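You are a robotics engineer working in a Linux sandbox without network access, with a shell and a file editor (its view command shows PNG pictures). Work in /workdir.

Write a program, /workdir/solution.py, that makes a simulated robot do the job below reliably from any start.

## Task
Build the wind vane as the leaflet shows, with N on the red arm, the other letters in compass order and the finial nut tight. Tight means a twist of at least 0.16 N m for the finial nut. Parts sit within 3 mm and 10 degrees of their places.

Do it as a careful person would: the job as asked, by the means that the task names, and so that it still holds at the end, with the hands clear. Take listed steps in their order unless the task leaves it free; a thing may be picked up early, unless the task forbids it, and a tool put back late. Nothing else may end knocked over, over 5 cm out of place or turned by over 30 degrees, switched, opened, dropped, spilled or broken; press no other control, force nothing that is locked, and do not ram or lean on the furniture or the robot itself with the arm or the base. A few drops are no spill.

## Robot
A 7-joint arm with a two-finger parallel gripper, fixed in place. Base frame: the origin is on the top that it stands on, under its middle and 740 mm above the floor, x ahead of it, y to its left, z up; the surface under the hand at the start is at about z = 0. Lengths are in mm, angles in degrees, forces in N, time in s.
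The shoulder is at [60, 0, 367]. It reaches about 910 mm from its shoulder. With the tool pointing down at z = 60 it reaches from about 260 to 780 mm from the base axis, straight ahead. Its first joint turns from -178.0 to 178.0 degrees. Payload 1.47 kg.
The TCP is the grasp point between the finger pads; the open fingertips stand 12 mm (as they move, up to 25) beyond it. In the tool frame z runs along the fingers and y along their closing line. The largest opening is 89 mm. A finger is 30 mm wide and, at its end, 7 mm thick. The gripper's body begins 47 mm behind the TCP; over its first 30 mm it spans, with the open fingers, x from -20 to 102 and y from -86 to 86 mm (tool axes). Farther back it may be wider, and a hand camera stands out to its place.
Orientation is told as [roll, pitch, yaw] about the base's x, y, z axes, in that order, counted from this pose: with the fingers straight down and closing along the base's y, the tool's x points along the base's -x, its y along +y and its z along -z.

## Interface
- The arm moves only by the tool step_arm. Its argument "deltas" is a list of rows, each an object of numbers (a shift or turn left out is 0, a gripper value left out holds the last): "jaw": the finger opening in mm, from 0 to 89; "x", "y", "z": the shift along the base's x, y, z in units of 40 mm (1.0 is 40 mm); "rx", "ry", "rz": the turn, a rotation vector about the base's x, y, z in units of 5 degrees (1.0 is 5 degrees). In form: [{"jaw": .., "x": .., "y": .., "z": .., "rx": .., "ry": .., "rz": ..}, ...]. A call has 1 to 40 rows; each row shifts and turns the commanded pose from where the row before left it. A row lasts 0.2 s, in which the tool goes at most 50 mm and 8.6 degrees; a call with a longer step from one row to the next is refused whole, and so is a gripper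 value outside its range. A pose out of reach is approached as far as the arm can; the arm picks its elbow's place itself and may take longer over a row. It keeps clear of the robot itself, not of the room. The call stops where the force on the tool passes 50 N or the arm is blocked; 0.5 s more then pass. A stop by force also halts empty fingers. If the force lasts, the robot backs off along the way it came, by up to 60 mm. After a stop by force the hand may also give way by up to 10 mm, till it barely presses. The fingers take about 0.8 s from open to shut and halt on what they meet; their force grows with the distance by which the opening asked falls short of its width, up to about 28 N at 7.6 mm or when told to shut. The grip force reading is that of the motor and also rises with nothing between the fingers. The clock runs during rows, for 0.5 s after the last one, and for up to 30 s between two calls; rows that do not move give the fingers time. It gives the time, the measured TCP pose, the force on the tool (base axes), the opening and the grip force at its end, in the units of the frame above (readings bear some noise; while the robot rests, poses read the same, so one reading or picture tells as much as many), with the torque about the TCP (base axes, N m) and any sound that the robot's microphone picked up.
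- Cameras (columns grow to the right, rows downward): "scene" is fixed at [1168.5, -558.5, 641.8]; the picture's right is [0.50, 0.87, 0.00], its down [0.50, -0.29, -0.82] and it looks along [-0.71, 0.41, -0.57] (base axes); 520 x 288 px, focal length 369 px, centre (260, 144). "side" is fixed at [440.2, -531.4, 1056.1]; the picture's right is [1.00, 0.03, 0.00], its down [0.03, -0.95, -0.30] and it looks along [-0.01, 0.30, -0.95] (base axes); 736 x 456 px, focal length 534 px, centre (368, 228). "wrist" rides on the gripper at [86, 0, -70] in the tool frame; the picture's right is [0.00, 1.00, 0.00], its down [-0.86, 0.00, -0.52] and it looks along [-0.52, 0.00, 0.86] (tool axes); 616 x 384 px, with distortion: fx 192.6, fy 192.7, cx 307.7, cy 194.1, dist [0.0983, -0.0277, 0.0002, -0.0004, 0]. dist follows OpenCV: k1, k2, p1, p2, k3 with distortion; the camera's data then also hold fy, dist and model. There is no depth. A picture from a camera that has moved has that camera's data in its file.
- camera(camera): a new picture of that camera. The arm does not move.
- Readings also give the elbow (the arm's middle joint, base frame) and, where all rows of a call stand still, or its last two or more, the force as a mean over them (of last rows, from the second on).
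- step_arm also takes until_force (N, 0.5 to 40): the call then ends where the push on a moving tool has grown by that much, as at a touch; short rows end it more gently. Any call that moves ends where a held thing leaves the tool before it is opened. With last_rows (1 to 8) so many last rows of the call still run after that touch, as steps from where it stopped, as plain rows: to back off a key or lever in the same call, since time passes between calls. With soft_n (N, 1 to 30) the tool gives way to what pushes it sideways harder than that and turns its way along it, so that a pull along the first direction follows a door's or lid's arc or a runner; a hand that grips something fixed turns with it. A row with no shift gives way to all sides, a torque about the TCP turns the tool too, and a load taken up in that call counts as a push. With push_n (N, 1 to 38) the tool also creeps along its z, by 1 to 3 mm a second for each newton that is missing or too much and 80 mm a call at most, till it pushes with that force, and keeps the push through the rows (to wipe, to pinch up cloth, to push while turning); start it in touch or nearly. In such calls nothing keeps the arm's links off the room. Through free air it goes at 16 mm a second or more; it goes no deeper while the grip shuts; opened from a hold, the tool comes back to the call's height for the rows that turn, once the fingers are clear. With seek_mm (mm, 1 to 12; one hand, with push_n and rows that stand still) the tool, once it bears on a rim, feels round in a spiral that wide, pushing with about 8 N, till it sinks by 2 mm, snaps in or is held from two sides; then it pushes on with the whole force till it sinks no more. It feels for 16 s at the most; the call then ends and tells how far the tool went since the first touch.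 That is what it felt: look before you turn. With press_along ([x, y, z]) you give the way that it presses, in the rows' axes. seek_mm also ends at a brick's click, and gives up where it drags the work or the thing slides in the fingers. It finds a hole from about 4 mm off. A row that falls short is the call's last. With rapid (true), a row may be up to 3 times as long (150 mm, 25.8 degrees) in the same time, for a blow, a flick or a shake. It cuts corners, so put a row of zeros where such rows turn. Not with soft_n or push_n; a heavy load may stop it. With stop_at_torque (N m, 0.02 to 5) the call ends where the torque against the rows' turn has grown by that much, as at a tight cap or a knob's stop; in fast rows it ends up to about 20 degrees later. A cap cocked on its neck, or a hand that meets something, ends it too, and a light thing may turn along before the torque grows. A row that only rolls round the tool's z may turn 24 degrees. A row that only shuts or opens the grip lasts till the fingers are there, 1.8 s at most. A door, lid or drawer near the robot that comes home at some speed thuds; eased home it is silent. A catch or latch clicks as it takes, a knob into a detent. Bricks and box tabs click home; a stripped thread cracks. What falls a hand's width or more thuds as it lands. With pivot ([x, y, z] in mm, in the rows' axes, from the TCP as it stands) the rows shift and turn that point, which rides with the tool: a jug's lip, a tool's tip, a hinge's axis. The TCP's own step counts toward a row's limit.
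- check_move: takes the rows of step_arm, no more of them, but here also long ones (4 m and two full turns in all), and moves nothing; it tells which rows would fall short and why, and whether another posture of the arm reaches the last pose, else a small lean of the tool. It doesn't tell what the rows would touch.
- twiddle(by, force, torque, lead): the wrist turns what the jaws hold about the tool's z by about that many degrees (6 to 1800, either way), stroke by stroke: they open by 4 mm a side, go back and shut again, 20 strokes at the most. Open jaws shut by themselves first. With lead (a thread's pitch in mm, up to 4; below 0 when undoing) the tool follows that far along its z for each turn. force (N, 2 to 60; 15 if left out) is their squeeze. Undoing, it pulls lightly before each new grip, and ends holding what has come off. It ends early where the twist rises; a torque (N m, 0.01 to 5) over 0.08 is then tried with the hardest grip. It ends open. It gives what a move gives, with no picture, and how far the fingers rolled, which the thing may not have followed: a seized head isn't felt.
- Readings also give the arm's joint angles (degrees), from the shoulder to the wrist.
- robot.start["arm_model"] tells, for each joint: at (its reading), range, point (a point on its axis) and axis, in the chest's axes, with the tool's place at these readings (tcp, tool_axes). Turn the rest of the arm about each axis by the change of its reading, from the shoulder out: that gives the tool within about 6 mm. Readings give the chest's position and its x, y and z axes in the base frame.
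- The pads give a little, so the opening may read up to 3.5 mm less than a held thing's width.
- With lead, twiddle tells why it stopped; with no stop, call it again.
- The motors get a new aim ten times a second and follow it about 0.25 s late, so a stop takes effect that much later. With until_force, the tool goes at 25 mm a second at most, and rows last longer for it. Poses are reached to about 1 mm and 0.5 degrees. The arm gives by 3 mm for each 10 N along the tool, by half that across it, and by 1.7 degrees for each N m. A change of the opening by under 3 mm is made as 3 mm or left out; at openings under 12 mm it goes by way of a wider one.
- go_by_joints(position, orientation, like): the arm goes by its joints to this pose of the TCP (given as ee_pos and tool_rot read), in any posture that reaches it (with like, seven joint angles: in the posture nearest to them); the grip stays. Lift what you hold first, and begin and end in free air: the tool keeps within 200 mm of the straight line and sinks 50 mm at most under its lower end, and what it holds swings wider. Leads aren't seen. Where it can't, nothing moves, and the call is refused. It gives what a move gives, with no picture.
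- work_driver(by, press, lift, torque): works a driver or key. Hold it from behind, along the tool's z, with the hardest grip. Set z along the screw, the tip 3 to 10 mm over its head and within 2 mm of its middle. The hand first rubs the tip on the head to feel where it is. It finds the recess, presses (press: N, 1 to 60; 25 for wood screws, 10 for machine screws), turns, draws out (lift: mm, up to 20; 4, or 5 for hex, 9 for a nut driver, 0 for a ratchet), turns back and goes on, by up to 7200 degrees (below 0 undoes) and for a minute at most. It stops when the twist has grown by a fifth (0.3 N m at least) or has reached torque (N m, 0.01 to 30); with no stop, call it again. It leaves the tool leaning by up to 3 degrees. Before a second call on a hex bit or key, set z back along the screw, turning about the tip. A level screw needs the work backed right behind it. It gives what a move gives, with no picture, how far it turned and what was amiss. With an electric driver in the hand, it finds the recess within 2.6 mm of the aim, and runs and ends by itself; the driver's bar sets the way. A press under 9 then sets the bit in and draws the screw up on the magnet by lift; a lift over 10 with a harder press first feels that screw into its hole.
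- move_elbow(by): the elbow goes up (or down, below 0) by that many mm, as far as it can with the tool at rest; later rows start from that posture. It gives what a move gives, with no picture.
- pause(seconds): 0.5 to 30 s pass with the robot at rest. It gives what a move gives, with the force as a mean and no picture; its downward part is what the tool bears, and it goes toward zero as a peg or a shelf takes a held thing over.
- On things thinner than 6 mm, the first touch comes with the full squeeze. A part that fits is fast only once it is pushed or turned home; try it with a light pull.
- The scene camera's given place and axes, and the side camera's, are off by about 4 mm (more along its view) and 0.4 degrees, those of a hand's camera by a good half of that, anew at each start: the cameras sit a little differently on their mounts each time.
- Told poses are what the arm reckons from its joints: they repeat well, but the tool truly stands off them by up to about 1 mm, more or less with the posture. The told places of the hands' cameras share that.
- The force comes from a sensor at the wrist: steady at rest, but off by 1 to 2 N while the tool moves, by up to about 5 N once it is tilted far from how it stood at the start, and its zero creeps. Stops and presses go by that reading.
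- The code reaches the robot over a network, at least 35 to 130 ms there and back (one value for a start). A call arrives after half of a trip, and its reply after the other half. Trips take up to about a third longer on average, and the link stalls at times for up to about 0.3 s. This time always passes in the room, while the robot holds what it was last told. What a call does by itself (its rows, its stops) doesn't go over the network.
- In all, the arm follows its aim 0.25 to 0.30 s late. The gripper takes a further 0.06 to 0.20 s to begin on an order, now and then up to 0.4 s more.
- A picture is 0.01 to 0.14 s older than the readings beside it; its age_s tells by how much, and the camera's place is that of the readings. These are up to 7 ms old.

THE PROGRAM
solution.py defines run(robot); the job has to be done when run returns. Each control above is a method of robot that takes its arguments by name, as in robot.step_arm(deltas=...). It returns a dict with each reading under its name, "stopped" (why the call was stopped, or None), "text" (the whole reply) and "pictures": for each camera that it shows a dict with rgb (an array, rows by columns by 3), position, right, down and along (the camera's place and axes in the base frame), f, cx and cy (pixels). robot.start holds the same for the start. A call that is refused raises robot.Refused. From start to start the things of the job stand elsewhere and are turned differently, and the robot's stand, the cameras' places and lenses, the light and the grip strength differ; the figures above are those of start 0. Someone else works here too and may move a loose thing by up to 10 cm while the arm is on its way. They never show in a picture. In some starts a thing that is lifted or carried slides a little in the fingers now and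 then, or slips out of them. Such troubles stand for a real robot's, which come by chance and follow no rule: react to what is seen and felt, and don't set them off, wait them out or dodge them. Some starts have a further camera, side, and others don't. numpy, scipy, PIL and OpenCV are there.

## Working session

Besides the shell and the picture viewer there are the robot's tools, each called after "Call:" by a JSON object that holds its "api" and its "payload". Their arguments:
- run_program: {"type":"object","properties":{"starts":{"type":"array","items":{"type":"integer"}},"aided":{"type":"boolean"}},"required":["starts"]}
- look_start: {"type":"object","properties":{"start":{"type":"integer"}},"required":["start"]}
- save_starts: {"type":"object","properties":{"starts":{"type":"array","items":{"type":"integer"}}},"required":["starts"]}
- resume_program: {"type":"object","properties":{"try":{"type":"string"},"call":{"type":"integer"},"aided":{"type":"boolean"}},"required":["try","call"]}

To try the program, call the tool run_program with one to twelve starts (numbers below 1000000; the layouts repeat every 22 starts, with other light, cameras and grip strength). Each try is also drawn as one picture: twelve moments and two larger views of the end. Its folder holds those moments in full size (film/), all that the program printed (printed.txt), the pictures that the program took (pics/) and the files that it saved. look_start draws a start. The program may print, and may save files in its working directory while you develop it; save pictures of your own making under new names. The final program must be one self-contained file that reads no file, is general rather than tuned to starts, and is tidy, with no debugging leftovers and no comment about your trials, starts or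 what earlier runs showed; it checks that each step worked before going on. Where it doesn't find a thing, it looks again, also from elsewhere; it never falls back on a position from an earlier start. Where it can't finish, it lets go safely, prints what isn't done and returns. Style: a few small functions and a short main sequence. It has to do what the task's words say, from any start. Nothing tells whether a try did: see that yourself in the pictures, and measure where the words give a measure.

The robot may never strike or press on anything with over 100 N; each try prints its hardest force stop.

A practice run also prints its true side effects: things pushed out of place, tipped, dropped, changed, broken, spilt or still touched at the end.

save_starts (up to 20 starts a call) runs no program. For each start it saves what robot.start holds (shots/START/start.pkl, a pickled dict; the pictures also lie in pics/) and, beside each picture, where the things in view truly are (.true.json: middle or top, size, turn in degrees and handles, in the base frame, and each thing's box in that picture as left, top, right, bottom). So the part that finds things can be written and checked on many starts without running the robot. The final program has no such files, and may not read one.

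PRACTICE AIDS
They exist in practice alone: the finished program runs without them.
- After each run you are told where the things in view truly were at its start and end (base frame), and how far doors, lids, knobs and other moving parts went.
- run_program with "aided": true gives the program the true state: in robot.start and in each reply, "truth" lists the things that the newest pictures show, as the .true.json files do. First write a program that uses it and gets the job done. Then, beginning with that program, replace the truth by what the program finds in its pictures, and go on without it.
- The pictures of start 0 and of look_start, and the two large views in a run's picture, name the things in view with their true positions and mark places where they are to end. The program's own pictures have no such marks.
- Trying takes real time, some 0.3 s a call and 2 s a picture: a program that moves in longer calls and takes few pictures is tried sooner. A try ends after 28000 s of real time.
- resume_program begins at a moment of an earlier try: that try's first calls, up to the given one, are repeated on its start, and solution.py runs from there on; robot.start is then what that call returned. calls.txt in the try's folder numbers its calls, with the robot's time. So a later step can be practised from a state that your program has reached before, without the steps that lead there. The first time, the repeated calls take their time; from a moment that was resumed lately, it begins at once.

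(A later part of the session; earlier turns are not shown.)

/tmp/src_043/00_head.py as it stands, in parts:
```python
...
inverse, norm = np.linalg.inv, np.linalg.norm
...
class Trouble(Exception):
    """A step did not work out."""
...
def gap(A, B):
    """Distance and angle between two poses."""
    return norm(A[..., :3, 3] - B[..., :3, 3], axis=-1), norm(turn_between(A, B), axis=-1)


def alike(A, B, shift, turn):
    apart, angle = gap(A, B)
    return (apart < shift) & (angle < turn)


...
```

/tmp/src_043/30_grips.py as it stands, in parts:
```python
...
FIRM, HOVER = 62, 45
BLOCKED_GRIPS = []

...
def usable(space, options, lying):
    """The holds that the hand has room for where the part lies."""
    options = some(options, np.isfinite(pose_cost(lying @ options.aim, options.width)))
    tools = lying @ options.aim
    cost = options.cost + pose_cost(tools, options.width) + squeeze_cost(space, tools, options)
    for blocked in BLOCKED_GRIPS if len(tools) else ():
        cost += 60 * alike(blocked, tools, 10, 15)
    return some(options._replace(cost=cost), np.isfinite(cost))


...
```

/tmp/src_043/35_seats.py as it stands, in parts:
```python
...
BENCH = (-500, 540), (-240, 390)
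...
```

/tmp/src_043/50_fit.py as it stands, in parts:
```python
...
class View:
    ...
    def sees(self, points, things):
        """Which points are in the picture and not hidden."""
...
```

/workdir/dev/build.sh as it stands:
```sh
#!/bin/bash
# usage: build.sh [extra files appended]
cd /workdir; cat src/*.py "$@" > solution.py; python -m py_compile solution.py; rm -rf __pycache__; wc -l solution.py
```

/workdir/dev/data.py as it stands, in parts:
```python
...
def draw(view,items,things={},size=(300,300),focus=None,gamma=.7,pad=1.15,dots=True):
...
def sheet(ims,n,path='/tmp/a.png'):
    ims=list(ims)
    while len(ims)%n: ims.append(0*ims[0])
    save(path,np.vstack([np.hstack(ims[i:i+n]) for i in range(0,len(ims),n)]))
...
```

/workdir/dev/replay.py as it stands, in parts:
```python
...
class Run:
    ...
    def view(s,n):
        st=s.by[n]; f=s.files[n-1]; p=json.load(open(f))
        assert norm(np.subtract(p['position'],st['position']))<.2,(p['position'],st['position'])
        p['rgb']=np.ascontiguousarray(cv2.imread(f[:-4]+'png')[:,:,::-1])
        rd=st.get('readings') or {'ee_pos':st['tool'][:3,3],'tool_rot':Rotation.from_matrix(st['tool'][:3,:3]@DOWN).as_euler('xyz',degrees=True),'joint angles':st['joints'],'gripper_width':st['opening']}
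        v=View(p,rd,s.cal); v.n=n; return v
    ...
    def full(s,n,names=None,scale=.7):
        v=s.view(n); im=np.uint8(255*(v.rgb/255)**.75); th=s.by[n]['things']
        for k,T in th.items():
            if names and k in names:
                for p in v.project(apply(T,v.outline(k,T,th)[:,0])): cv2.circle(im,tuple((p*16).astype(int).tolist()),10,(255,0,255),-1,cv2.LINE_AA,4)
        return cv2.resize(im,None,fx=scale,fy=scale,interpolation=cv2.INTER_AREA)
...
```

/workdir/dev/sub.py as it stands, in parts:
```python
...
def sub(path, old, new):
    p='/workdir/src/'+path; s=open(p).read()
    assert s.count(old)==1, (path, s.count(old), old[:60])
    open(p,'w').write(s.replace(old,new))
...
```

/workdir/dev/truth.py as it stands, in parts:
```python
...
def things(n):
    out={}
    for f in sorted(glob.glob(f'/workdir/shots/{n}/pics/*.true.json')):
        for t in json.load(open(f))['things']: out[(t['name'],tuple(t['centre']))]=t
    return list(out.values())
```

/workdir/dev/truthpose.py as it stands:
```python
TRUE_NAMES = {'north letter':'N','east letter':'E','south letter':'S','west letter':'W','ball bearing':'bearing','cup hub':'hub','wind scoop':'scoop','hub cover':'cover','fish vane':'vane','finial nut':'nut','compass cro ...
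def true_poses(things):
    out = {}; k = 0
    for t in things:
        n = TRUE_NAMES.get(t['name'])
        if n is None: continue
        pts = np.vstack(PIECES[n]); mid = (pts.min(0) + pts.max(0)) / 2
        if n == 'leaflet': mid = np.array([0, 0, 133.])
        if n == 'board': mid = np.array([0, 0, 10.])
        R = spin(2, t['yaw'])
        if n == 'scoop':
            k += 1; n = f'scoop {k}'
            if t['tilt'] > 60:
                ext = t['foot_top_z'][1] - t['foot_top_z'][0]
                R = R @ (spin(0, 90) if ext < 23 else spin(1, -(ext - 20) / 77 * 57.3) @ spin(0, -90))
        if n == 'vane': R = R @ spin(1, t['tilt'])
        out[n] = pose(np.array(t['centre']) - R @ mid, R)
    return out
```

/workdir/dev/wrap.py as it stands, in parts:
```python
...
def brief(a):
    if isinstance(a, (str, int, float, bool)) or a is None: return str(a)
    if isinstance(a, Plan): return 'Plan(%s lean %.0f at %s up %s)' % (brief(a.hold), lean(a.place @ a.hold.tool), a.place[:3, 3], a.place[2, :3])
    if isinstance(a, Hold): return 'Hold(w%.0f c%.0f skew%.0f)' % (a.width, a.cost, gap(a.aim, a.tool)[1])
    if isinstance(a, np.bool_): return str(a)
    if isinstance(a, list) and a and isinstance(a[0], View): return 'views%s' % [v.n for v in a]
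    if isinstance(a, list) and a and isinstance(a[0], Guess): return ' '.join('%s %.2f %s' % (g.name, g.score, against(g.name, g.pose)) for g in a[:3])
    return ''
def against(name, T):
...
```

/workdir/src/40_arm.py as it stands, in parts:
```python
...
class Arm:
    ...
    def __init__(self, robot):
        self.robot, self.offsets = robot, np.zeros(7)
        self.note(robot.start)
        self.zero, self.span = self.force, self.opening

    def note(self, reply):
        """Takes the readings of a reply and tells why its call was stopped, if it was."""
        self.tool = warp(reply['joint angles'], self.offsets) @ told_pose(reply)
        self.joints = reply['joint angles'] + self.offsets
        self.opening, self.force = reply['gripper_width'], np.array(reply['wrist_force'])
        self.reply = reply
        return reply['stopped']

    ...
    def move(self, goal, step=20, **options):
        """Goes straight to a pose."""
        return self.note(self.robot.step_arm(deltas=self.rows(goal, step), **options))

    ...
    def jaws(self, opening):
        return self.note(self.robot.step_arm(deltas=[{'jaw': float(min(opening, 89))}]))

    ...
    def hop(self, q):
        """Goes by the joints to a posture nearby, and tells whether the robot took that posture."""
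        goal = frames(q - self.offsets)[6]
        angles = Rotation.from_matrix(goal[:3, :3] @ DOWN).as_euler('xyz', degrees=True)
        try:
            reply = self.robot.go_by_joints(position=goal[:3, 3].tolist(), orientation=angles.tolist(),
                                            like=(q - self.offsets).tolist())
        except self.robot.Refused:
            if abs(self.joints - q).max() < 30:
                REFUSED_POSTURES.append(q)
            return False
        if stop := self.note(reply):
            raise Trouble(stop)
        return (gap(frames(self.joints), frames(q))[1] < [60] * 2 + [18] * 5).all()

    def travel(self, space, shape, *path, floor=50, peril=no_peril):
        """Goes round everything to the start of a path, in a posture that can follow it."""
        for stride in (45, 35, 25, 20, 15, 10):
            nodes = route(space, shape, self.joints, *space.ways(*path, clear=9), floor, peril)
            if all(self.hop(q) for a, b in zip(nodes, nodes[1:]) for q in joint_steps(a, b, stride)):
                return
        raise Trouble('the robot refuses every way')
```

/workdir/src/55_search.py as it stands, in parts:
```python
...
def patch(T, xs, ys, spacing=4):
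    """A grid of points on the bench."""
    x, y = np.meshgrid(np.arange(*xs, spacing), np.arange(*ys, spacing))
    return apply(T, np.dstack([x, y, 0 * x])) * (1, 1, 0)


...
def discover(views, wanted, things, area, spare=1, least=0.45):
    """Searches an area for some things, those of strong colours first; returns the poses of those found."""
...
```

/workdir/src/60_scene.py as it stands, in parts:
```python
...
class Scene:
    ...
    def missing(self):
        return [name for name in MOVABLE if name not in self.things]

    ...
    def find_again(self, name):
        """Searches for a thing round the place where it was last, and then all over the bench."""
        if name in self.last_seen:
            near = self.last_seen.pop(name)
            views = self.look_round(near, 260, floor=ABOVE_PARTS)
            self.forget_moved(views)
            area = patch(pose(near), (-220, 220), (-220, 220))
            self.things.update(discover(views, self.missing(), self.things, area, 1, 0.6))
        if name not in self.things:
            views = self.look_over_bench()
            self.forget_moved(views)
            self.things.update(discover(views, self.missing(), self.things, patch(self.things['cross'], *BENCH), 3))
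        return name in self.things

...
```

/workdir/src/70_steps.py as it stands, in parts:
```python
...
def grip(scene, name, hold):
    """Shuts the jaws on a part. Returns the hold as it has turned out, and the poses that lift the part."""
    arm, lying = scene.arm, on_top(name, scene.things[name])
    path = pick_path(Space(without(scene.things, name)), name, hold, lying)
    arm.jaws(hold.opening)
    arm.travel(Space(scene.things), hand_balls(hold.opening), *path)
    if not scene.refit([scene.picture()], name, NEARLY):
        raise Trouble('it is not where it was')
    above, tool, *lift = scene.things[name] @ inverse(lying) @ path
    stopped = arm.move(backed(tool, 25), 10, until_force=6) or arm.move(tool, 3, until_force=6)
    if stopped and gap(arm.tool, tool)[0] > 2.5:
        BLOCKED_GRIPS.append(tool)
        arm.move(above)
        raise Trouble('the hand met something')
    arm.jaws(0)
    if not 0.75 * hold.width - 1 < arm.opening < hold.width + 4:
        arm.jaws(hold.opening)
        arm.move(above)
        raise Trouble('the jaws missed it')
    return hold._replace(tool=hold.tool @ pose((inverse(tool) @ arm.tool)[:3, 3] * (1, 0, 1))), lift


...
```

```bash
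cd /workdir; cat > /tmp/e.py <<'E'
exec(open('/workdir/dev/sub.py').read())
sub('60_scene.py',"""            self.things.update(discover(views, self.missing(), self.things, patch(self.things['cross'], *BENCH), 3))
""","""            area = patch(self.things['cross'], *BENCH)
            self.things.update(discover(views, self.missing(), self.things, area, 3, 0.38))
""")
E
python /tmp/e.py; cat > /tmp/v.py <<'E'
exec(open('/workdir/dev/replay.py').read())
R=Run('044_start166'); ims=[]
T=R.by[63]['things']['scoop 1']; print(T.round(2)); print(inverse(R.by[63]['things']['board'])@T)
for n in (60,61,62,63): ims.append(draw(R.view(n),[('scoop 1',T)],R.by[63]['things'],pad=2.2,size=(380,380)))
ims.append(cv2.resize(R.full(64,scale=1)[100:480,270:650],(380,380)))
for n in (77,78,79,80,81,82,83,84):
    v=R.view(n)
    if v.sees(T[None,:3,3],{})[0] and len(ims)<8: ims.append(draw(v,[('scoop 1',T)],pad=3,size=(380,380)))
sheet(ims,4)
for n in (63,64,65,80,84): print(n,[(t['centre'],t['yaw'],t['tilt']) for t in R.by[n]['truth'] if 'scoop' in t['name']])
print(R.by[63]['tool'].round(2), R.by[64]['hold'][0].round(2))
E
OMP_NUM_THREADS=1 python /tmp/v.py; awk '$1>=815 && $1<=843' runs/044_start166/log.txt | cut -c1-120 | tail -n +4 | awk 'NR%3==0'
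```

```text
[[   0.73    0.02    0.69  164.89]
 [  -0.69   -0.01    0.73 -222.67]
 [   0.02   -1.      0.01   10.01]
 [   0.      0.      0.      1.  ]]
[[ -0.71  -0.01  -0.7  132.38]
 [  0.7    0.01  -0.71  92.12]
 [  0.01  -1.     0.    10.56]
 [  0.     0.     0.     1.  ]]
63 [([200.0, -231.0, 9.0], -43.0, 90), ([366.0, -93.0, 9.0], 90.0, 90), ([305.0, -72.0, 21.0], -83.0, 90)]
64 [([198.0, -232.0, 9.0], -42.0, 90), ([366.0, -93.0, 9.0], 90.0, 90), ([305.0, -72.0, 21.0], -83.0, 90)]
65 [([198.0, -232.0, 9.0], -42.0, 90), ([366.0, -93.0, 9.0], 90.0, 90), ([305.0, -72.0, 21.0], -83.0, 90)]
80 [([198.0, -232.0, 9.0], -42.0, 90), ([366.0, -93.0, 9.0], 90.0, 90), ([305.0, -72.0, 21.0], -83.0, 90)]
84 [([198.0, -232.0, 9.0], -42.0, 90), ([366.0, -93.0, 9.0], 90.0, 90), ([305.0, -72.0, 21.0], -83.0, 90)]
[[   0.6     0.73   -0.33  237.1 ]
 [   0.63   -0.69   -0.37 -220.14]
 [  -0.5     0.02   -0.87   72.59]
 [   0.      0.      0.      1.  ]] [[  0.     1.     0.    51.7 ]
 [  0.5    0.     0.87 -22.57]
 [  0.87   0.    -0.5   29.31]
 [  0.     0.     0.     1.  ]]
  820     . [ 0.3  0.3 -2.6] [ 477.3 -149.   111.4] F [-2.5  0.   2.3] 38.9
  824     . [-0.2 -0.7 -0.9] [ 476.2 -149.5  109.1] F [-2.9  0.1  2.3] 38.9
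  829     . [-0.   0.  -0.9] [ 476.9 -148.9  106.8] F [-2.9 -0.1  2.4] 38.9
  833     . [ 0.   0.  -0.9] [ 477.1 -148.8  103.7] F [-3.  -0.2  2.5] 38.9
  837     . [-0.   0.  -2.7] [ 477.  -149.   100.1] F [-2.7 -0.1  2.5] 38.9
  842     . [ 0.  -0.  -0.9] [ 476.8 -149.1   97.1] F [-2.7 -0.1  2.5] 38.9
  842    release scoop 1 Hold(w36 c31 skew0)
```

View /tmp/a.png

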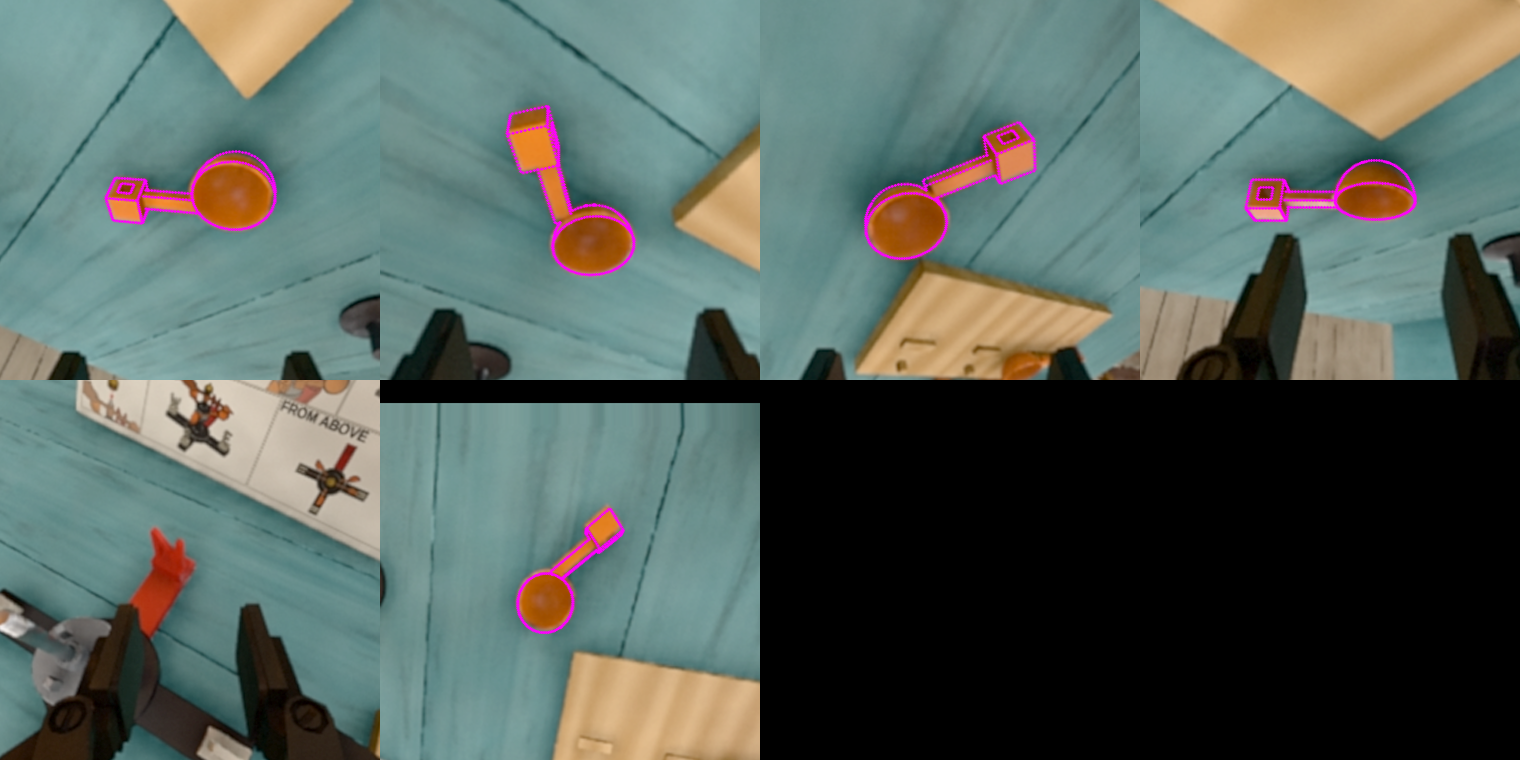

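```bash
cd /workdir; cp -r src /tmp/src_044b; cat > /tmp/e.py <<'E'
exec(open('/workdir/dev/sub.py').read())
sub('70_steps.py',"""    if stopped and gap(arm.tool, tool)[0] > 2.5:
        BLOCKED_GRIPS.append(tool)
        arm.move(above)
        raise Trouble('the hand met something')
    arm.jaws(0)
    if not 0.75 * hold.width - 1 < arm.opening < hold.width + 4:
        arm.jaws(hold.opening)
        arm.move(above)
        raise Trouble('the jaws missed it')
""","""    blocked = stopped and gap(arm.tool, tool)[0] > 2.5 or arm.jaws(0)
    if blocked or not 0.75 * hold.width - 1 < arm.opening < hold.width + 4:
        FAILED_GRIPS.append(tool)
        arm.jaws(hold.opening)
        arm.move(above)
        raise Trouble('the hand met something' if blocked else 'the jaws missed it')
""")
sub('30_grips.py',"BLOCKED_GRIPS = []","FAILED_GRIPS = []")
sub('30_grips.py',"""    for blocked in BLOCKED_GRIPS if len(tools) else ():
        cost += 60 * alike(blocked, tools, 10, 15)""","""    for failed in FAILED_GRIPS if len(tools) else ():
        cost += 60 * alike(failed, tools, 10, 15)""")
sub('40_arm.py',"self.robot, self.offsets = robot, np.zeros(7)","self.robot, self.offsets, self.knocks = robot, np.zeros(7), 0")
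sub('40_arm.py',"""        if stop := self.note(reply):
            raise Trouble(stop)
""","""        if stop := self.note(reply):
            self.knocks += 'left the tool' not in stop
            raise Trouble(stop)
""")
sub('40_arm.py',"""        for stride in (45, 35, 25, 20, 15, 10):
""","""        if self.knocks > 2:
            raise Trouble('something unseen is in the way of the arm')
        for stride in (45, 35, 25, 20, 15, 10):
""")
E
python /tmp/e.py; grep -rn BLOCKED_GRIPS src dev | head; grep -h -o "!! travel .\{0,60\}" runs/0[34]*/log.txt | sort | uniq -c | sort -rn | head -12; cat dev/smoke.py | head -40; grep -n "traced(globals(), _n, True)" dev/wrap.py
```

```text
     70 !! travel the robot refuses every way
     25 !! travel the held thing left the tool; the commanded pose is now the 
      7 !! travel the arm was blocked (hand on something outside); the command
      3 !! travel out of reach
      2 !! travel the force on the tool passed its limit at 53 N (the readings
      2 !! travel the force on the tool passed its limit at 50 N (the readings
      1 !! travel the force on the tool passed its limit at 98 N (the readings
      1 !! travel the force on the tool passed its limit at 86 N (the readings
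      1 !! travel the force on the tool passed its limit at 85 N (the readings
      1 !! travel the force on the tool passed its limit at 68 N (the readings
      1 !! travel the force on the tool passed its limit at 67 N (the readings
      1 !! travel the force on the tool passed its limit at 66 N (the readings
# runs the start of solution.py against a kinematic stand-in that replays pictures; only catches plain errors
import pickle,sys,os; os.chdir('/tmp')
exec(open('/workdir/solution.py').read())
class Bot:
    class Refused(Exception): pass
    def __init__(s): s.start=pickle.load(open('/workdir/shots/0/start.pkl','rb')); s.r=dict(s.start,stopped=None); s.n=0; s.start['stopped']=None
    def step_arm(s,**k): return s.r
    def go_by_joints(s,position,orientation,like):
        s.n+=1
        if s.n>40: raise SystemExit('smoke ok')
        s.r=dict(s.r,ee_pos=position,tool_rot=orientation,**{'joint angles':like}); return s.r
    def camera(s,camera): return s.start
run(Bot())
41:for _n in ('search', 'route'): traced(globals(), _n, True)
```

```bash
cd /workdir; python - <<'E'
s=open('dev/wrap.py').read()
s=s.replace("for _n in ('search', 'route')","for _n in ('search', 'route', 'guess_cross')")
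s=s.replace("    if isinstance(a, np.bool_)","    if isinstance(a, Guess): return '%s %.2f %s' % (a.name, a.score, against(a.name, a.pose))\n    if isinstance(a, np.bool_)")
open('dev/wrap.py','w').write(s)
E
dev/build.sh dev/truthpose.py dev/wrap.py; OMP_NUM_THREADS=1 timeout 550 python dev/smoke.py; head -20 /tmp/log.txt | cut -c1-150; awk 'length>120' src/*.py; python -m pyflakes src/../solution.py 2>&1 | head -5
```

```text
2044 solution.py
    0  survey
    0   shut 88.9 F [0. 0. 0.] lean 0
    0   -> look views[1, 2, 3] 1s
    0   -> guess_cross cross 0.99 ? 2s
    0   -> look views[4, 5] 0s
    0   -> look views[6, 7, 8, 9, 10, 11, 12] 2s
    0   -> look views[13, 14, 15, 16] 1s
    0   fit cross [1, 2, 3, 4, 5, 6, 7, 8, 9, 10, 11, 12, 13, 14, 15, 16] share 0.60 moved [-0.1 -0.   0.1] [ 0.1  0.1 -0.1] ?
    0   CAL ? [-0.  0.  0. -0. -0. -0. -0.] [-0.  -0.7  2.7] [-0.4 -0.2 -0.1] clarity 1.00
    0   . 0.0 [ 480.2 -137.9  175.1] F [0. 0. 0.] 88.9
    0   fit leaflet [1, 2, 3, 4, 5, 6, 7, 8, 9, 10, 11, 12, 13, 14, 15, 16] share 0.89 moved [ 0.5 -2.2 -0. ] [-0.2 -0.3 -0. ] ?
    0   -> search board 1.00 ? board 1.00 ? board 1.00 ? 2s
    0   -> search rest 0.53 ? rest 0.51 ? rest 0.51 ? 1s
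    0   -> search N 0.05 ? N 0.04 ? N 0.03 ? 5s
    0   -> search vane 0.66 ? vane 0.65 ? vane 0.65 ? 33s
    0   -> search nut 0.55 ? nut 0.55 ? nut 0.54 ? 17s
    0   -> search scoop 0.76 ? scoop 0.72 ? scoop 0.70 ? 24s
    0   -> search E 0.27 ? E 0.26 ? E 0.26 ? 13s
    0   -> search hub 0.71 ? hub 0.69 ? hub 0.68 ? 33s
    0   -> search cover 0.54 ? cover 0.51 ? cover 0.51 ? 23s
python3.13: No module named pyflakessmoke ok
```

Call:
{"api": "run_program", "payload": {"starts": [165,171,1096,1095,1041,1090,1045,1074,1054,1065,1038,1042], "aided": true}}

```text
start 165: the program ran to its end; ended at 2695 s after 1553 calls; force stops 0; side effects: none; picture: runs/050_start165/film.png
truly, at the start (base frame, mm): north letter middle [249.0, -140.0, 27.0], turned 115.0 degrees; east letter middle [112.0, -195.0, 27.0], turned -89.0 degrees; south letter middle [313.0, -122.0, 27.0], turned 119.0 degrees; west letter middle [215.0, -78.0, 27.0], turned -61.0 degrees; ball bearing middle [196.0, 128.0, 5.0], turned -9.0 degrees; cup hub middle [220.0, -205.0, 11.0], turned 109.0 degrees; wind scoop middle [716.0, 153.0, 10.0], turned 72.0 degrees; wind scoop middle [300.0, 139.0, 15.0], turned 26.0 degrees; wind scoop middle [533.0, 226.0, 30.0], turned -114.0 degrees; hub cover middle [509.0, 329.0, 15.0], turned -39.0 degrees; fish vane middle [371.0, -230.0, 20.0], turned 51.0 degrees; finial nut middle [576.0, 398.0, 14.0], turned -166.0 degrees; vane rest middle [448.0, -98.0, 12.0], turned 45.0 degrees; compass cross middle [364.0, 60.0, 73.0], turned 45.0 degrees; cup board middle [602.0, 210.0, 10.0], turned 69.0 degrees
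truly, at the end (base frame, mm): north letter middle [289.0, 135.0, 41.0], turned 45.0 degrees; east letter middle [438.0, 134.0, 41.0], turned 45.0 degrees; south letter middle [437.0, -14.0, 41.0], turned 45.0 degrees; west letter middle [289.0, -13.0, 41.0], turned -135.0 degrees; ball bearing middle [364.0, 60.0, 55.0], turned -34.0 degrees; cup hub middle [363.0, 60.0, 71.0], turned 47.0 degrees; wind scoop middle [373.0, 108.0, 85.0], turned 77.0 degrees; wind scoop middle [400.0, 29.0, 85.0], turned -43.0 degrees; wind scoop middle [317.0, 45.0, 85.0], turned -163.0 degrees; hub cover middle [364.0, 60.0, 97.0], turned -34.0 degrees; fish vane middle [356.0, 52.0, 132.0], turned 45.0 degrees; finial nut middle [363.0, 60.0, 148.0], turned -61.0 degrees; compass cross middle [363.0, 60.0, 73.0], turned 45.0 degrees; vane rest middle [448.0, -98.0, 12.0], turned 45.0 degrees; cup board middle [602.0, 210.0, 10.0], turned 69.0 degrees; leaflet middle [249.0, 367.0, 133.0], turned 69.0 degrees
W: it does not go on
bearing: the hand cannot get at it
hub: the held thing left the tool; the commanded pose is now the measured one
hub: it is not where it was
hub: it is not where it was
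vane: the held thing left the tool; the commanded pose is now the measured one
The wind vane is built.

start 171: the program ran to its end; ended at 1872 s after 1080 calls; force stops 0; side effects: none; picture: runs/050_start171/film.png
truly, at the start (base frame, mm): north letter middle [293.0, 37.0, 27.0], turned -72.0 degrees; east letter middle [368.0, -33.0, 27.0], turned -103.0 degrees; south letter middle [203.0, -69.0, 27.0], turned 19.0 degrees; west letter middle [269.0, 258.0, 27.0], turned 16.0 degrees; ball bearing middle [248.0, -39.0, 5.0], turned -16.0 degrees; cup hub middle [220.0, 79.0, 11.0], turned 170.0 degrees; wind scoop middle [574.0, 280.0, 29.0], turned 71.0 degrees; wind scoop middle [645.0, 132.0, 9.0], turned -179.0 degrees; wind scoop middle [601.0, 486.0, 9.0], turned -5.0 degrees; hub cover middle [356.0, 556.0, 15.0], turned 117.0 degrees; fish vane middle [514.0, 36.0, 32.0], turned 48.0 degrees; finial nut middle [514.0, 455.0, 14.0], turned 85.0 degrees; vane rest middle [513.0, 36.0, 12.0], turned 48.0 degrees; compass cross middle [399.0, 166.0, 73.0], turned 45.0 degrees
truly, at the end (base frame, mm): north letter middle [325.0, 240.0, 41.0], turned 45.0 degrees; east letter middle [473.0, 240.0, 41.0], turned 45.0 degrees; south letter middle [473.0, 92.0, 41.0], turned 45.0 degrees; west letter middle [325.0, 91.0, 41.0], turned -134.0 degrees; ball bearing middle [399.0, 166.0, 55.0], turned -39.0 degrees; cup hub middle [399.0, 165.0, 71.0], turned 167.0 degrees; wind scoop middle [436.0, 134.0, 85.0], turned -43.0 degrees; wind scoop middle [353.0, 149.0, 85.0], turned -163.0 degrees; wind scoop middle [408.0, 213.0, 85.0], turned 78.0 degrees; hub cover middle [399.0, 165.0, 97.0], turned -150.0 degrees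; fish vane middle [391.0, 158.0, 132.0], turned 45.0 degrees; finial nut middle [399.0, 166.0, 148.0], turned -28.0 degrees; compass cross middle [399.0, 166.0, 73.0], turned 45.0 degrees; vane rest middle [513.0, 36.0, 12.0], turned 48.0 degrees; cup board middle [569.0, 300.0, 10.0], turned 58.0 degrees
W: the held thing left the tool; the commanded pose is now the measured one
bearing: the held thing left the tool; the commanded pose is now the measured one
The wind vane is built.

start 1096: the program ran to its end; ended at 1768 s after 968 calls; force stops 0; side effects: none; picture: runs/050_start1096/film.png
truly, at the start (base frame, mm): north letter middle [362.0, 22.0, 27.0], turned 89.0 degrees; east letter middle [207.0, 128.0, 27.0], turned 124.0 degrees; south letter middle [440.0, -70.0, 27.0], turned -104.0 degrees; west letter middle [564.0, 18.0, 27.0], turned -120.0 degrees; ball bearing middle [267.0, -152.0, 5.0], turned 5.0 degrees; cup hub middle [241.0, 63.0, 11.0], turned 21.0 degrees; wind scoop middle [684.0, 211.0, 9.0], turned -44.0 degrees; wind scoop middle [745.0, 296.0, 9.0], turned 27.0 degrees; wind scoop middle [570.0, 280.0, 9.0], turned 141.0 degrees; hub cover middle [721.0, 449.0, 15.0], turned 108.0 degrees; fish vane middle [556.0, 82.0, 32.0], turned 45.0 degrees; finial nut middle [451.0, 533.0, 14.0], turned -152.0 degrees; vane rest middle [555.0, 81.0, 12.0], turned 45.0 degrees
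truly, at the end (base frame, mm): north letter middle [360.0, 276.0, 41.0], turned 46.0 degrees; east letter middle [508.0, 276.0, 41.0], turned 45.0 degrees; south letter middle [508.0, 128.0, 41.0], turned 45.0 degrees; west letter middle [360.0, 128.0, 41.0], turned -135.0 degrees; cup hub middle [434.0, 202.0, 71.0], turned 42.0 degrees; wind scoop middle [447.0, 249.0, 85.0], turned 72.0 degrees; wind scoop middle [387.0, 190.0, 85.0], turned -168.0 degrees; wind scoop middle [468.0, 168.0, 85.0], turned -48.0 degrees; hub cover middle [434.0, 202.0, 97.0], turned -48.0 degrees; fish vane middle [426.0, 194.0, 132.0], turned 45.0 degrees; finial nut middle [434.0, 202.0, 148.0], turned -51.0 degrees; compass cross middle [434.0, 202.0, 73.0], turned 45.0 degrees; vane rest middle [554.0, 81.0, 12.0], turned 45.0 degrees; cup board middle [573.0, 373.0, 10.0], turned 55.0 degrees; leaflet middle [212.0, 494.0, 133.0], turned 38.0 degrees
The wind vane is built.

start 1095: the program ran to its end; ended at 2002 s after 1087 calls; force stops 0; side effects: none; picture: runs/050_start1095/film.png
truly, at the start (base frame, mm): north letter middle [293.0, 37.0, 27.0], turned -72.0 degrees; east letter middle [368.0, -33.0, 27.0], turned -103.0 degrees; south letter middle [203.0, -69.0, 27.0], turned 19.0 degrees; west letter middle [269.0, 258.0, 27.0], turned 16.0 degrees; ball bearing middle [248.0, -39.0, 5.0], turned -16.0 degrees; cup hub middle [220.0, 79.0, 11.0], turned 170.0 degrees; wind scoop middle [574.0, 280.0, 29.0], turned 71.0 degrees; wind scoop middle [645.0, 132.0, 9.0], turned -179.0 degrees; wind scoop middle [601.0, 486.0, 9.0], turned -5.0 degrees; hub cover middle [356.0, 556.0, 15.0], turned 117.0 degrees; fish vane middle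 [514.0, 36.0, 32.0], turned 48.0 degrees; finial nut middle [514.0, 455.0, 14.0], turned 85.0 degrees; vane rest middle [513.0, 36.0, 12.0], turned 48.0 degrees; compass cross middle [399.0, 166.0, 73.0], turned 45.0 degrees
truly, at the end (base frame, mm): north letter middle [322.0, 240.0, 41.0], turned 45.0 degrees; east letter middle [471.0, 240.0, 41.0], turned 44.0 degrees; south letter middle [471.0, 92.0, 41.0], turned 44.0 degrees; west letter middle [323.0, 91.0, 41.0], turned 46.0 degrees; ball bearing middle [397.0, 165.0, 55.0], turned -29.0 degrees; cup hub middle [397.0, 166.0, 71.0], turned 44.0 degrees; wind scoop middle [431.0, 132.0, 85.0], turned -46.0 degrees; wind scoop middle [350.0, 152.0, 85.0], turned -166.0 degrees; wind scoop middle [408.0, 213.0, 85.0], turned 74.0 degrees; hub cover middle [397.0, 165.0, 97.0], turned 48.0 degrees; fish vane middle [389.0, 157.0, 132.0], turned 45.0 degrees; finial nut middle [397.0, 165.0, 148.0], turned 157.0 degrees; compass cross middle [397.0, 165.0, 73.0], turned 45.0 degrees; vane rest middle [512.0, 35.0, 12.0], turned 48.0 degrees; cup board middle [568.0, 299.0, 10.0], turned 58.0 degrees; leaflet middle [151.0, 415.0, 133.0], turned 46.0 degrees
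S: the held thing left the tool; the commanded pose is now the measured one
bearing: it does not sit on its seat
nut: it slipped out
The wind vane is built.

start 1041: the program ran to its end; ended at 1705 s after 921 calls; force stops 0; side effects: none; picture: runs/050_start1041/film.png
truly, at the start (base frame, mm): north letter middle [255.0, 147.0, 27.0], turned -179.0 degrees; east letter middle [376.0, 298.0, 27.0], turned -79.0 degrees; south letter middle [452.0, -27.0, 27.0], turned -43.0 degrees; west letter middle [404.0, -86.0, 27.0], turned -59.0 degrees; ball bearing middle [316.0, 101.0, 5.0], turned 65.0 degrees; cup hub middle [291.0, -44.0, 11.0], turned 121.0 degrees; wind scoop middle [598.0, 444.0, 9.0], turned 59.0 degrees; wind scoop middle [655.0, 388.0, 14.0], turned 61.0 degrees; wind scoop middle [695.0, 138.0, 9.0], turned 129.0 degrees; hub cover middle [541.0, 601.0, 15.0], turned -54.0 degrees; fish vane middle [585.0, 52.0, 32.0], turned 45.0 degrees; finial nut middle [550.0, 464.0, 14.0], turned -75.0 degrees; compass cross middle [470.0, 166.0, 73.0], turned 45.0 degrees; vane rest middle [584.0, 52.0, 12.0], turned 45.0 degrees; leaflet middle [232.0, 400.0, 133.0], turned 37.0 degrees; cup board middle [656.0, 302.0, 10.0], turned 40.0 degrees
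truly, at the end (base frame, mm): north letter middle [395.0, 241.0, 41.0], turned 45.0 degrees; east letter middle [544.0, 242.0, 41.0], turned 45.0 degrees; south letter middle [544.0, 93.0, 41.0], turned 45.0 degrees; west letter middle [396.0, 93.0, 41.0], turned 45.0 degrees; ball bearing middle [470.0, 167.0, 55.0], turned -138.0 degrees; cup hub middle [470.0, 168.0, 71.0], turned 161.0 degrees; wind scoop middle [502.0, 132.0, 85.0], turned -50.0 degrees; wind scoop middle [422.0, 157.0, 85.0], turned -169.0 degrees; wind scoop middle [484.0, 214.0, 85.0], turned 71.0 degrees; hub cover middle [469.0, 167.0, 97.0], turned 119.0 degrees; fish vane middle [462.0, 159.0, 132.0], turned 46.0 degrees; finial nut middle [470.0, 167.0, 148.0], turned 29.0 degrees; compass cross middle [470.0, 167.0, 73.0], turned 45.0 degrees; vane rest middle [584.0, 52.0, 12.0], turned 45.0 degrees; cup board middle [656.0, 302.0, 10.0], turned 40.0 degrees; leaflet middle [232.0, 400.0, 133.0], turned 37.0 degrees
The wind vane is built.

start 1090: the program ran to its end; ended at 2070 s after 1148 calls; force stops 0; side effects: none; picture: runs/050_start1090/film.png
truly, at the start (base frame, mm): north letter middle [753.0, -241.0, 27.0], turned -87.0 degrees; east letter middle [492.0, 80.0, 27.0], turned 176.0 degrees; south letter middle [743.0, -135.0, 27.0], turned -66.0 degrees; west letter middle [751.0, -86.0, 27.0], turned -22.0 degrees; ball bearing middle [619.0, -313.0, 5.0], turned 109.0 degrees; cup hub middle [876.0, -157.0, 11.0], turned 147.0 degrees; wind scoop middle [200.0, -231.0, 9.0], turned -43.0 degrees; wind scoop middle [366.0, -93.0, 9.0], turned 90.0 degrees; wind scoop middle [305.0, -72.0, 21.0], turned -83.0 degrees; hub cover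 middle [222.0, -393.0, 15.0], turned 132.0 degrees; fish vane middle [778.0, 52.0, 20.0], turned 8.0 degrees; finial nut middle [377.0, 10.0, 14.0], turned 68.0 degrees; compass cross middle [550.0, -135.0, 73.0], turned -180.0 degrees; leaflet middle [573.0, -466.0, 133.0], turned 174.0 degrees; cup board middle [295.0, -128.0, 10.0], turned -179.0 degrees; vane rest middle [550.0, 35.0, 12.0], turned 180.0 degrees
truly, at the end (base frame, mm): north letter middle [549.0, -240.0, 41.0], turned 179.0 degrees; east letter middle [444.0, -135.0, 41.0], turned 179.0 degrees; south letter middle [549.0, -30.0, 41.0], turned 179.0 degrees; west letter middle [654.0, -135.0, 41.0], turned -180.0 degrees; ball bearing middle [549.0, -135.0, 55.0], turned -89.0 degrees; cup hub middle [549.0, -134.0, 71.0], turned 61.0 degrees; wind scoop middle [508.0, -161.0, 85.0], turned -149.0 degrees; wind scoop middle [592.0, -156.0, 85.0], turned -29.0 degrees; wind scoop middle [546.0, -86.0, 85.0], turned 91.0 degrees; hub cover middle [549.0, -135.0, 97.0], turned 86.0 degrees; fish vane middle [560.0, -135.0, 132.0], turned -180.0 degrees; finial nut middle [549.0, -135.0, 148.0], turned -114.0 degrees; compass cross middle [549.0, -135.0, 73.0], turned 180.0 degrees; leaflet middle [573.0, -466.0, 133.0], turned 174.0 degrees; vane rest middle [550.0, 35.0, 12.0], turned 180.0 degrees; cup board middle [295.0, -128.0, 10.0], turned -179.0 degrees
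hub: the held thing left the tool; the commanded pose is now the measured one
cover: the held thing left the tool; the commanded pose is now the measured one
nut: the held thing left the tool; the commanded pose is now the measured one
The wind vane is built.

start 1045: the program ran to its end; ended at 1877 s after 1025 calls; force stops 0; side effects: none; picture: runs/050_start1045/film.png
truly, at the start (base frame, mm): north letter middle [249.0, -140.0, 27.0], turned 115.0 degrees; east letter middle [112.0, -195.0, 27.0], turned -89.0 degrees; south letter middle [313.0, -122.0, 27.0], turned 119.0 degrees; west letter middle [215.0, -78.0, 27.0], turned -61.0 degrees; ball bearing middle [196.0, 128.0, 5.0], turned -9.0 degrees; cup hub middle [220.0, -205.0, 11.0], turned 109.0 degrees; wind scoop middle [716.0, 153.0, 10.0], turned 72.0 degrees; wind scoop middle [300.0, 139.0, 15.0], turned 26.0 degrees; wind scoop middle [533.0, 226.0, 30.0], turned -114.0 degrees; hub cover middle [509.0, 329.0, 15.0], turned -39.0 degrees; fish vane middle [371.0, -230.0, 20.0], turned 51.0 degrees; finial nut middle [576.0, 398.0, 14.0], turned -166.0 degrees; compass cross middle [364.0, 60.0, 73.0], turned 45.0 degrees; leaflet middle [249.0, 366.0, 133.0], turned 69.0 degrees; vane rest middle [448.0, -98.0, 12.0], turned 45.0 degrees; cup board middle [602.0, 210.0, 10.0], turned 69.0 degrees
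truly, at the end (base frame, mm): north letter middle [288.0, 134.0, 41.0], turned 46.0 degrees; east letter middle [435.0, 134.0, 41.0], turned 45.0 degrees; south letter middle [436.0, -15.0, 41.0], turned 46.0 degrees; west letter middle [288.0, -14.0, 41.0], turned 46.0 degrees; ball bearing middle [361.0, 60.0, 55.0], turned -38.0 degrees; cup hub middle [361.0, 59.0, 71.0], turned -76.0 degrees; wind scoop middle [396.0, 26.0, 85.0], turned -46.0 degrees; wind scoop middle [373.0, 107.0, 85.0], turned 74.0 degrees; wind scoop middle [315.0, 45.0, 85.0], turned -166.0 degrees; hub cover middle [362.0, 60.0, 97.0], turned 97.0 degrees; fish vane middle [354.0, 52.0, 132.0], turned 45.0 degrees; finial nut middle [361.0, 60.0, 148.0], turned -6.0 degrees; compass cross middle [361.0, 60.0, 73.0], turned 45.0 degrees; vane rest middle [448.0, -98.0, 12.0], turned 45.0 degrees; cup board middle [602.0, 210.0, 10.0], turned 69.0 degrees; leaflet middle [249.0, 367.0, 133.0], turned 69.0 degrees
bearing: the hand cannot get at it
scoop 2: it is not where it was
The wind vane is built.

start 1074: the program ran to its end; ended at 1646 s after 926 calls; force stops 0; side effects: none; picture: runs/050_start1074/film.png
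truly, at the start (base frame, mm): north letter middle [362.0, 22.0, 27.0], turned 89.0 degrees; east letter middle [207.0, 128.0, 27.0], turned 124.0 degrees; south letter middle [440.0, -70.0, 27.0], turned -104.0 degrees; west letter middle [564.0, 18.0, 27.0], turned -120.0 degrees; ball bearing middle [267.0, -152.0, 5.0], turned 5.0 degrees; cup hub middle [241.0, 63.0, 11.0], turned 21.0 degrees; wind scoop middle [684.0, 211.0, 9.0], turned -44.0 degrees; wind scoop middle [745.0, 296.0, 9.0], turned 27.0 degrees; wind scoop middle [570.0, 280.0, 9.0], turned 141.0 degrees; hub cover middle [721.0, 449.0, 15.0], turned 108.0 degrees; fish vane middle [556.0, 82.0, 32.0], turned 45.0 degrees; finial nut middle [451.0, 533.0, 14.0], turned -152.0 degrees; vane rest middle [555.0, 81.0, 12.0], turned 45.0 degrees; compass cross middle [435.0, 202.0, 73.0], turned 45.0 degrees; cup board middle [573.0, 373.0, 10.0], turned 55.0 degrees
truly, at the end (base frame, mm): north letter middle [359.0, 276.0, 41.0], turned 45.0 degrees; east letter middle [507.0, 276.0, 41.0], turned 44.0 degrees; south letter middle [507.0, 127.0, 41.0], turned 45.0 degrees; west letter middle [359.0, 127.0, 41.0], turned -135.0 degrees; ball bearing middle [433.0, 201.0, 55.0], turned -104.0 degrees; cup hub middle [432.0, 201.0, 71.0], turned 41.0 degrees; wind scoop middle [385.0, 190.0, 85.0], turned -169.0 degrees; wind scoop middle [446.0, 248.0, 85.0], turned 71.0 degrees; wind scoop middle [465.0, 166.0, 85.0], turned -49.0 degrees; hub cover middle [433.0, 201.0, 97.0], turned 35.0 degrees; fish vane middle [425.0, 194.0, 132.0], turned 45.0 degrees; finial nut middle [433.0, 202.0, 148.0], turned 26.0 degrees; compass cross middle [433.0, 202.0, 73.0], turned 45.0 degrees;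 vane rest middle [555.0, 82.0, 12.0], turned 45.0 degrees; cup board middle [573.0, 373.0, 10.0], turned 55.0 degrees
The wind vane is built.

start 1054: the program ran to its end; ended at 1513 s after 854 calls; force stops 0; side effects: none; picture: runs/050_start1054/film.png
truly, at the start (base frame, mm): north letter middle [634.0, -97.0, 27.0], turned -166.0 degrees; east letter middle [624.0, 44.0, 27.0], turned -6.0 degrees; south letter middle [774.0, -52.0, 27.0], turned -157.0 degrees; west letter middle [863.0, -119.0, 27.0], turned -25.0 degrees; ball bearing middle [652.0, 2.0, 5.0], turned 167.0 degrees; cup hub middle [673.0, -189.0, 11.0], turned 6.0 degrees; wind scoop middle [261.0, 41.0, 9.0], turned -173.0 degrees; wind scoop middle [278.0, -284.0, 9.0], turned -3.0 degrees; wind scoop middle [253.0, 16.0, 9.0], turned -2.0 degrees; hub cover middle [37.0, -313.0, 15.0], turned 74.0 degrees; fish vane middle [472.0, 35.0, 32.0], turned 179.0 degrees; finial nut middle [174.0, -235.0, 14.0], turned 74.0 degrees; vane rest middle [425.0, 42.0, 12.0], turned 174.0 degrees; compass cross middle [450.0, -135.0, 73.0], turned -180.0 degrees; cup board middle [227.0, -102.0, 10.0], turned -178.0 degrees
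truly, at the end (base frame, mm): north letter middle [448.0, -239.0, 41.0], turned -179.0 degrees; east letter middle [343.0, -135.0, 41.0], turned -179.0 degrees; south letter middle [447.0, -30.0, 41.0], turned -179.0 degrees; west letter middle [553.0, -134.0, 41.0], turned -179.0 degrees; ball bearing middle [448.0, -134.0, 55.0], turned 97.0 degrees; cup hub middle [448.0, -134.0, 71.0], turned 57.0 degrees; wind scoop middle [490.0, -159.0, 85.0], turned -33.0 degrees; wind scoop middle [405.0, -158.0, 85.0], turned -153.0 degrees; wind scoop middle [449.0, -86.0, 85.0], turned 87.0 degrees; hub cover middle [448.0, -134.0, 97.0], turned 76.0 degrees; fish vane middle [459.0, -134.0, 132.0], turned -180.0 degrees; finial nut middle [448.0, -134.0, 148.0], turned 99.0 degrees; compass cross middle [448.0, -134.0, 73.0], turned -180.0 degrees; leaflet middle [531.0, -456.0, 133.0], turned 177.0 degrees; vane rest middle [425.0, 42.0, 12.0], turned 174.0 degrees; cup board middle [227.0, -102.0, 10.0], turned -178.0 degrees
The wind vane is built.

start 1065: the program ran to its end; ended at 1659 s after 932 calls; force stops 0; side effects: none; picture: runs/050_start1065/film.png
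truly, at the start (base frame, mm): north letter middle [698.0, -198.0, 27.0], turned -180.0 degrees; east letter middle [722.0, 114.0, 27.0], turned -134.0 degrees; south letter middle [549.0, 189.0, 27.0], turned -7.0 degrees; west letter middle [808.0, -60.0, 27.0], turned 177.0 degrees; ball bearing middle [557.0, -218.0, 5.0], turned -27.0 degrees; cup hub middle [837.0, -208.0, 11.0], turned 177.0 degrees; wind scoop middle [315.0, 133.0, 9.0], turned 21.0 degrees; wind scoop middle [408.0, -47.0, 9.0], turned -61.0 degrees; wind scoop middle [367.0, -152.0, 9.0], turned -29.0 degrees; hub cover middle [217.0, -159.0, 15.0], turned -65.0 degrees; fish vane middle [560.0, 141.0, 32.0], turned -179.0 degrees; finial nut middle [486.0, -218.0, 14.0], turned 118.0 degrees; compass cross middle [550.0, -35.0, 73.0], turned -180.0 degrees; cup board middle [305.0, -15.0, 10.0], turned 180.0 degrees; leaflet middle [576.0, -373.0, 133.0], turned 175.0 degrees; vane rest middle [561.0, 141.0, 12.0], turned -179.0 degrees
truly, at the end (base frame, mm): north letter middle [550.0, -140.0, 41.0], turned 179.0 degrees; east letter middle [445.0, -35.0, 41.0], turned 179.0 degrees; south letter middle [550.0, 70.0, 41.0], turned 180.0 degrees; west letter middle [655.0, -35.0, 41.0], turned -179.0 degrees; ball bearing middle [550.0, -35.0, 55.0], turned 39.0 degrees; cup hub middle [550.0, -34.0, 71.0], turned 56.0 degrees; wind scoop middle [551.0, 14.0, 85.0], turned 86.0 degrees; wind scoop middle [591.0, -60.0, 85.0], turned -34.0 degrees; wind scoop middle [507.0, -57.0, 85.0], turned -154.0 degrees; hub cover middle [550.0, -34.0, 97.0], turned -34.0 degrees; fish vane middle [561.0, -35.0, 132.0], turned 180.0 degrees; finial nut middle [550.0, -35.0, 148.0], turned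 -77.0 degrees; compass cross middle [550.0, -35.0, 73.0], turned 180.0 degrees; vane rest middle [561.0, 141.0, 12.0], turned -179.0 degrees; leaflet middle [576.0, -373.0, 133.0], turned 175.0 degrees; cup board middle [305.0, -15.0, 10.0], turned 180.0 degrees
cover: it is not where it was
cover: it is not where it was
The wind vane is built.

start 1038: the program ran to its end; ended at 1681 s after 959 calls; force stops 0; side effects: none; picture: runs/050_start1038/film.png
truly, at the start (base frame, mm): north letter middle [650.0, 354.0, 27.0], turned 2.0 degrees; east letter middle [598.0, 483.0, 27.0], turned 133.0 degrees; south letter middle [491.0, 523.0, 27.0], turned -99.0 degrees; west letter middle [684.0, 401.0, 27.0], turned -60.0 degrees; ball bearing middle [425.0, 101.0, 5.0], turned 6.0 degrees; cup hub middle [582.0, 558.0, 11.0], turned 114.0 degrees; wind scoop middle [290.0, -3.0, 9.0], turned 146.0 degrees; wind scoop middle [306.0, 102.0, 30.0], turned 170.0 degrees; wind scoop middle [208.0, 45.0, 9.0], turned -137.0 degrees; hub cover middle [452.0, 27.0, 15.0], turned -79.0 degrees; fish vane middle [287.0, 347.0, 32.0], turned 42.0 degrees; finial nut middle [284.0, 262.0, 14.0], turned 68.0 degrees; vane rest middle [306.0, 389.0, 12.0], turned -133.0 degrees; compass cross middle [484.0, 293.0, 73.0], turned -135.0 degrees; cup board middle [256.0, 134.0, 10.0], turned -128.0 degrees
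truly, at the end (base frame, mm): north letter middle [557.0, 217.0, 41.0], turned -135.0 degrees; east letter middle [409.0, 217.0, 41.0], turned -135.0 degrees; south letter middle [408.0, 365.0, 41.0], turned -135.0 degrees; west letter middle [556.0, 365.0, 41.0], turned 45.0 degrees; ball bearing middle [482.0, 291.0, 55.0], turned 1.0 degrees; cup hub middle [482.0, 291.0, 71.0], turned -15.0 degrees; wind scoop middle [472.0, 244.0, 85.0], turned -105.0 degrees; wind scoop middle [447.0, 324.0, 85.0], turned 135.0 degrees; wind scoop middle [528.0, 306.0, 85.0], turned 15.0 degrees; hub cover middle [482.0, 291.0, 97.0], turned 145.0 degrees; fish vane middle [490.0, 299.0, 132.0], turned -135.0 degrees; finial nut middle [482.0, 291.0, 148.0], turned -139.0 degrees; compass cross middle [482.0, 291.0, 73.0], turned -135.0 degrees; vane rest middle [306.0, 389.0, 12.0], turned -133.0 degrees; leaflet middle [755.0, 64.0, 133.0], turned -136.0 degrees; cup board middle [256.0, 135.0, 10.0], turned -129.0 degrees
scoop 2: it is not where it was
The wind vane is built.

start 1042: the program ran to its end; ended at 1714 s after 960 calls; force stops 0; side effects: none; picture: runs/050_start1042/film.png
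truly, at the start (base frame, mm): north letter middle [279.0, 96.0, 27.0], turned 9.0 degrees; east letter middle [242.0, 272.0, 27.0], turned -63.0 degrees; south letter middle [168.0, -52.0, 27.0], turned 31.0 degrees; west letter middle [291.0, 20.0, 27.0], turned -153.0 degrees; ball bearing middle [347.0, -88.0, 5.0], turned -25.0 degrees; cup hub middle [191.0, 23.0, 11.0], turned 17.0 degrees; wind scoop middle [665.0, 193.0, 9.0], turned 164.0 degrees; wind scoop middle [729.0, 410.0, 9.0], turned -44.0 degrees; wind scoop middle [550.0, 614.0, 9.0], turned 19.0 degrees; hub cover middle [464.0, 452.0, 15.0], turned -38.0 degrees; fish vane middle [547.0, 40.0, 32.0], turned 45.0 degrees; finial nut middle [563.0, 440.0, 14.0], turned -123.0 degrees; vane rest middle [547.0, 40.0, 12.0], turned 45.0 degrees; compass cross middle [435.0, 202.0, 73.0], turned 45.0 degrees
truly, at the end (base frame, mm): north letter middle [359.0, 276.0, 41.0], turned 45.0 degrees; east letter middle [507.0, 277.0, 41.0], turned 45.0 degrees; south letter middle [508.0, 128.0, 41.0], turned 46.0 degrees; west letter middle [359.0, 128.0, 41.0], turned -134.0 degrees; ball bearing middle [433.0, 202.0, 55.0], turned 127.0 degrees; cup hub middle [433.0, 202.0, 71.0], turned 38.0 degrees; wind scoop middle [465.0, 165.0, 85.0], turned -51.0 degrees; wind scoop middle [450.0, 247.0, 85.0], turned 68.0 degrees; wind scoop middle [386.0, 193.0, 85.0], turned -171.0 degrees; hub cover middle [433.0, 202.0, 97.0], turned -129.0 degrees; fish vane middle [425.0, 195.0, 132.0], turned 45.0 degrees; finial nut middle [433.0, 202.0, 148.0], turned 1.0 degrees; compass cross middle [433.0, 202.0, 73.0], turned 45.0 degrees; vane rest middle [547.0, 40.0, 12.0], turned 45.0 degrees; cup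 board middle [639.0, 325.0, 10.0], turned 43.0 degrees; leaflet middle [190.0, 444.0, 133.0], turned 40.0 degrees
scoop 1: it is not where it was
The wind vane is built.
```

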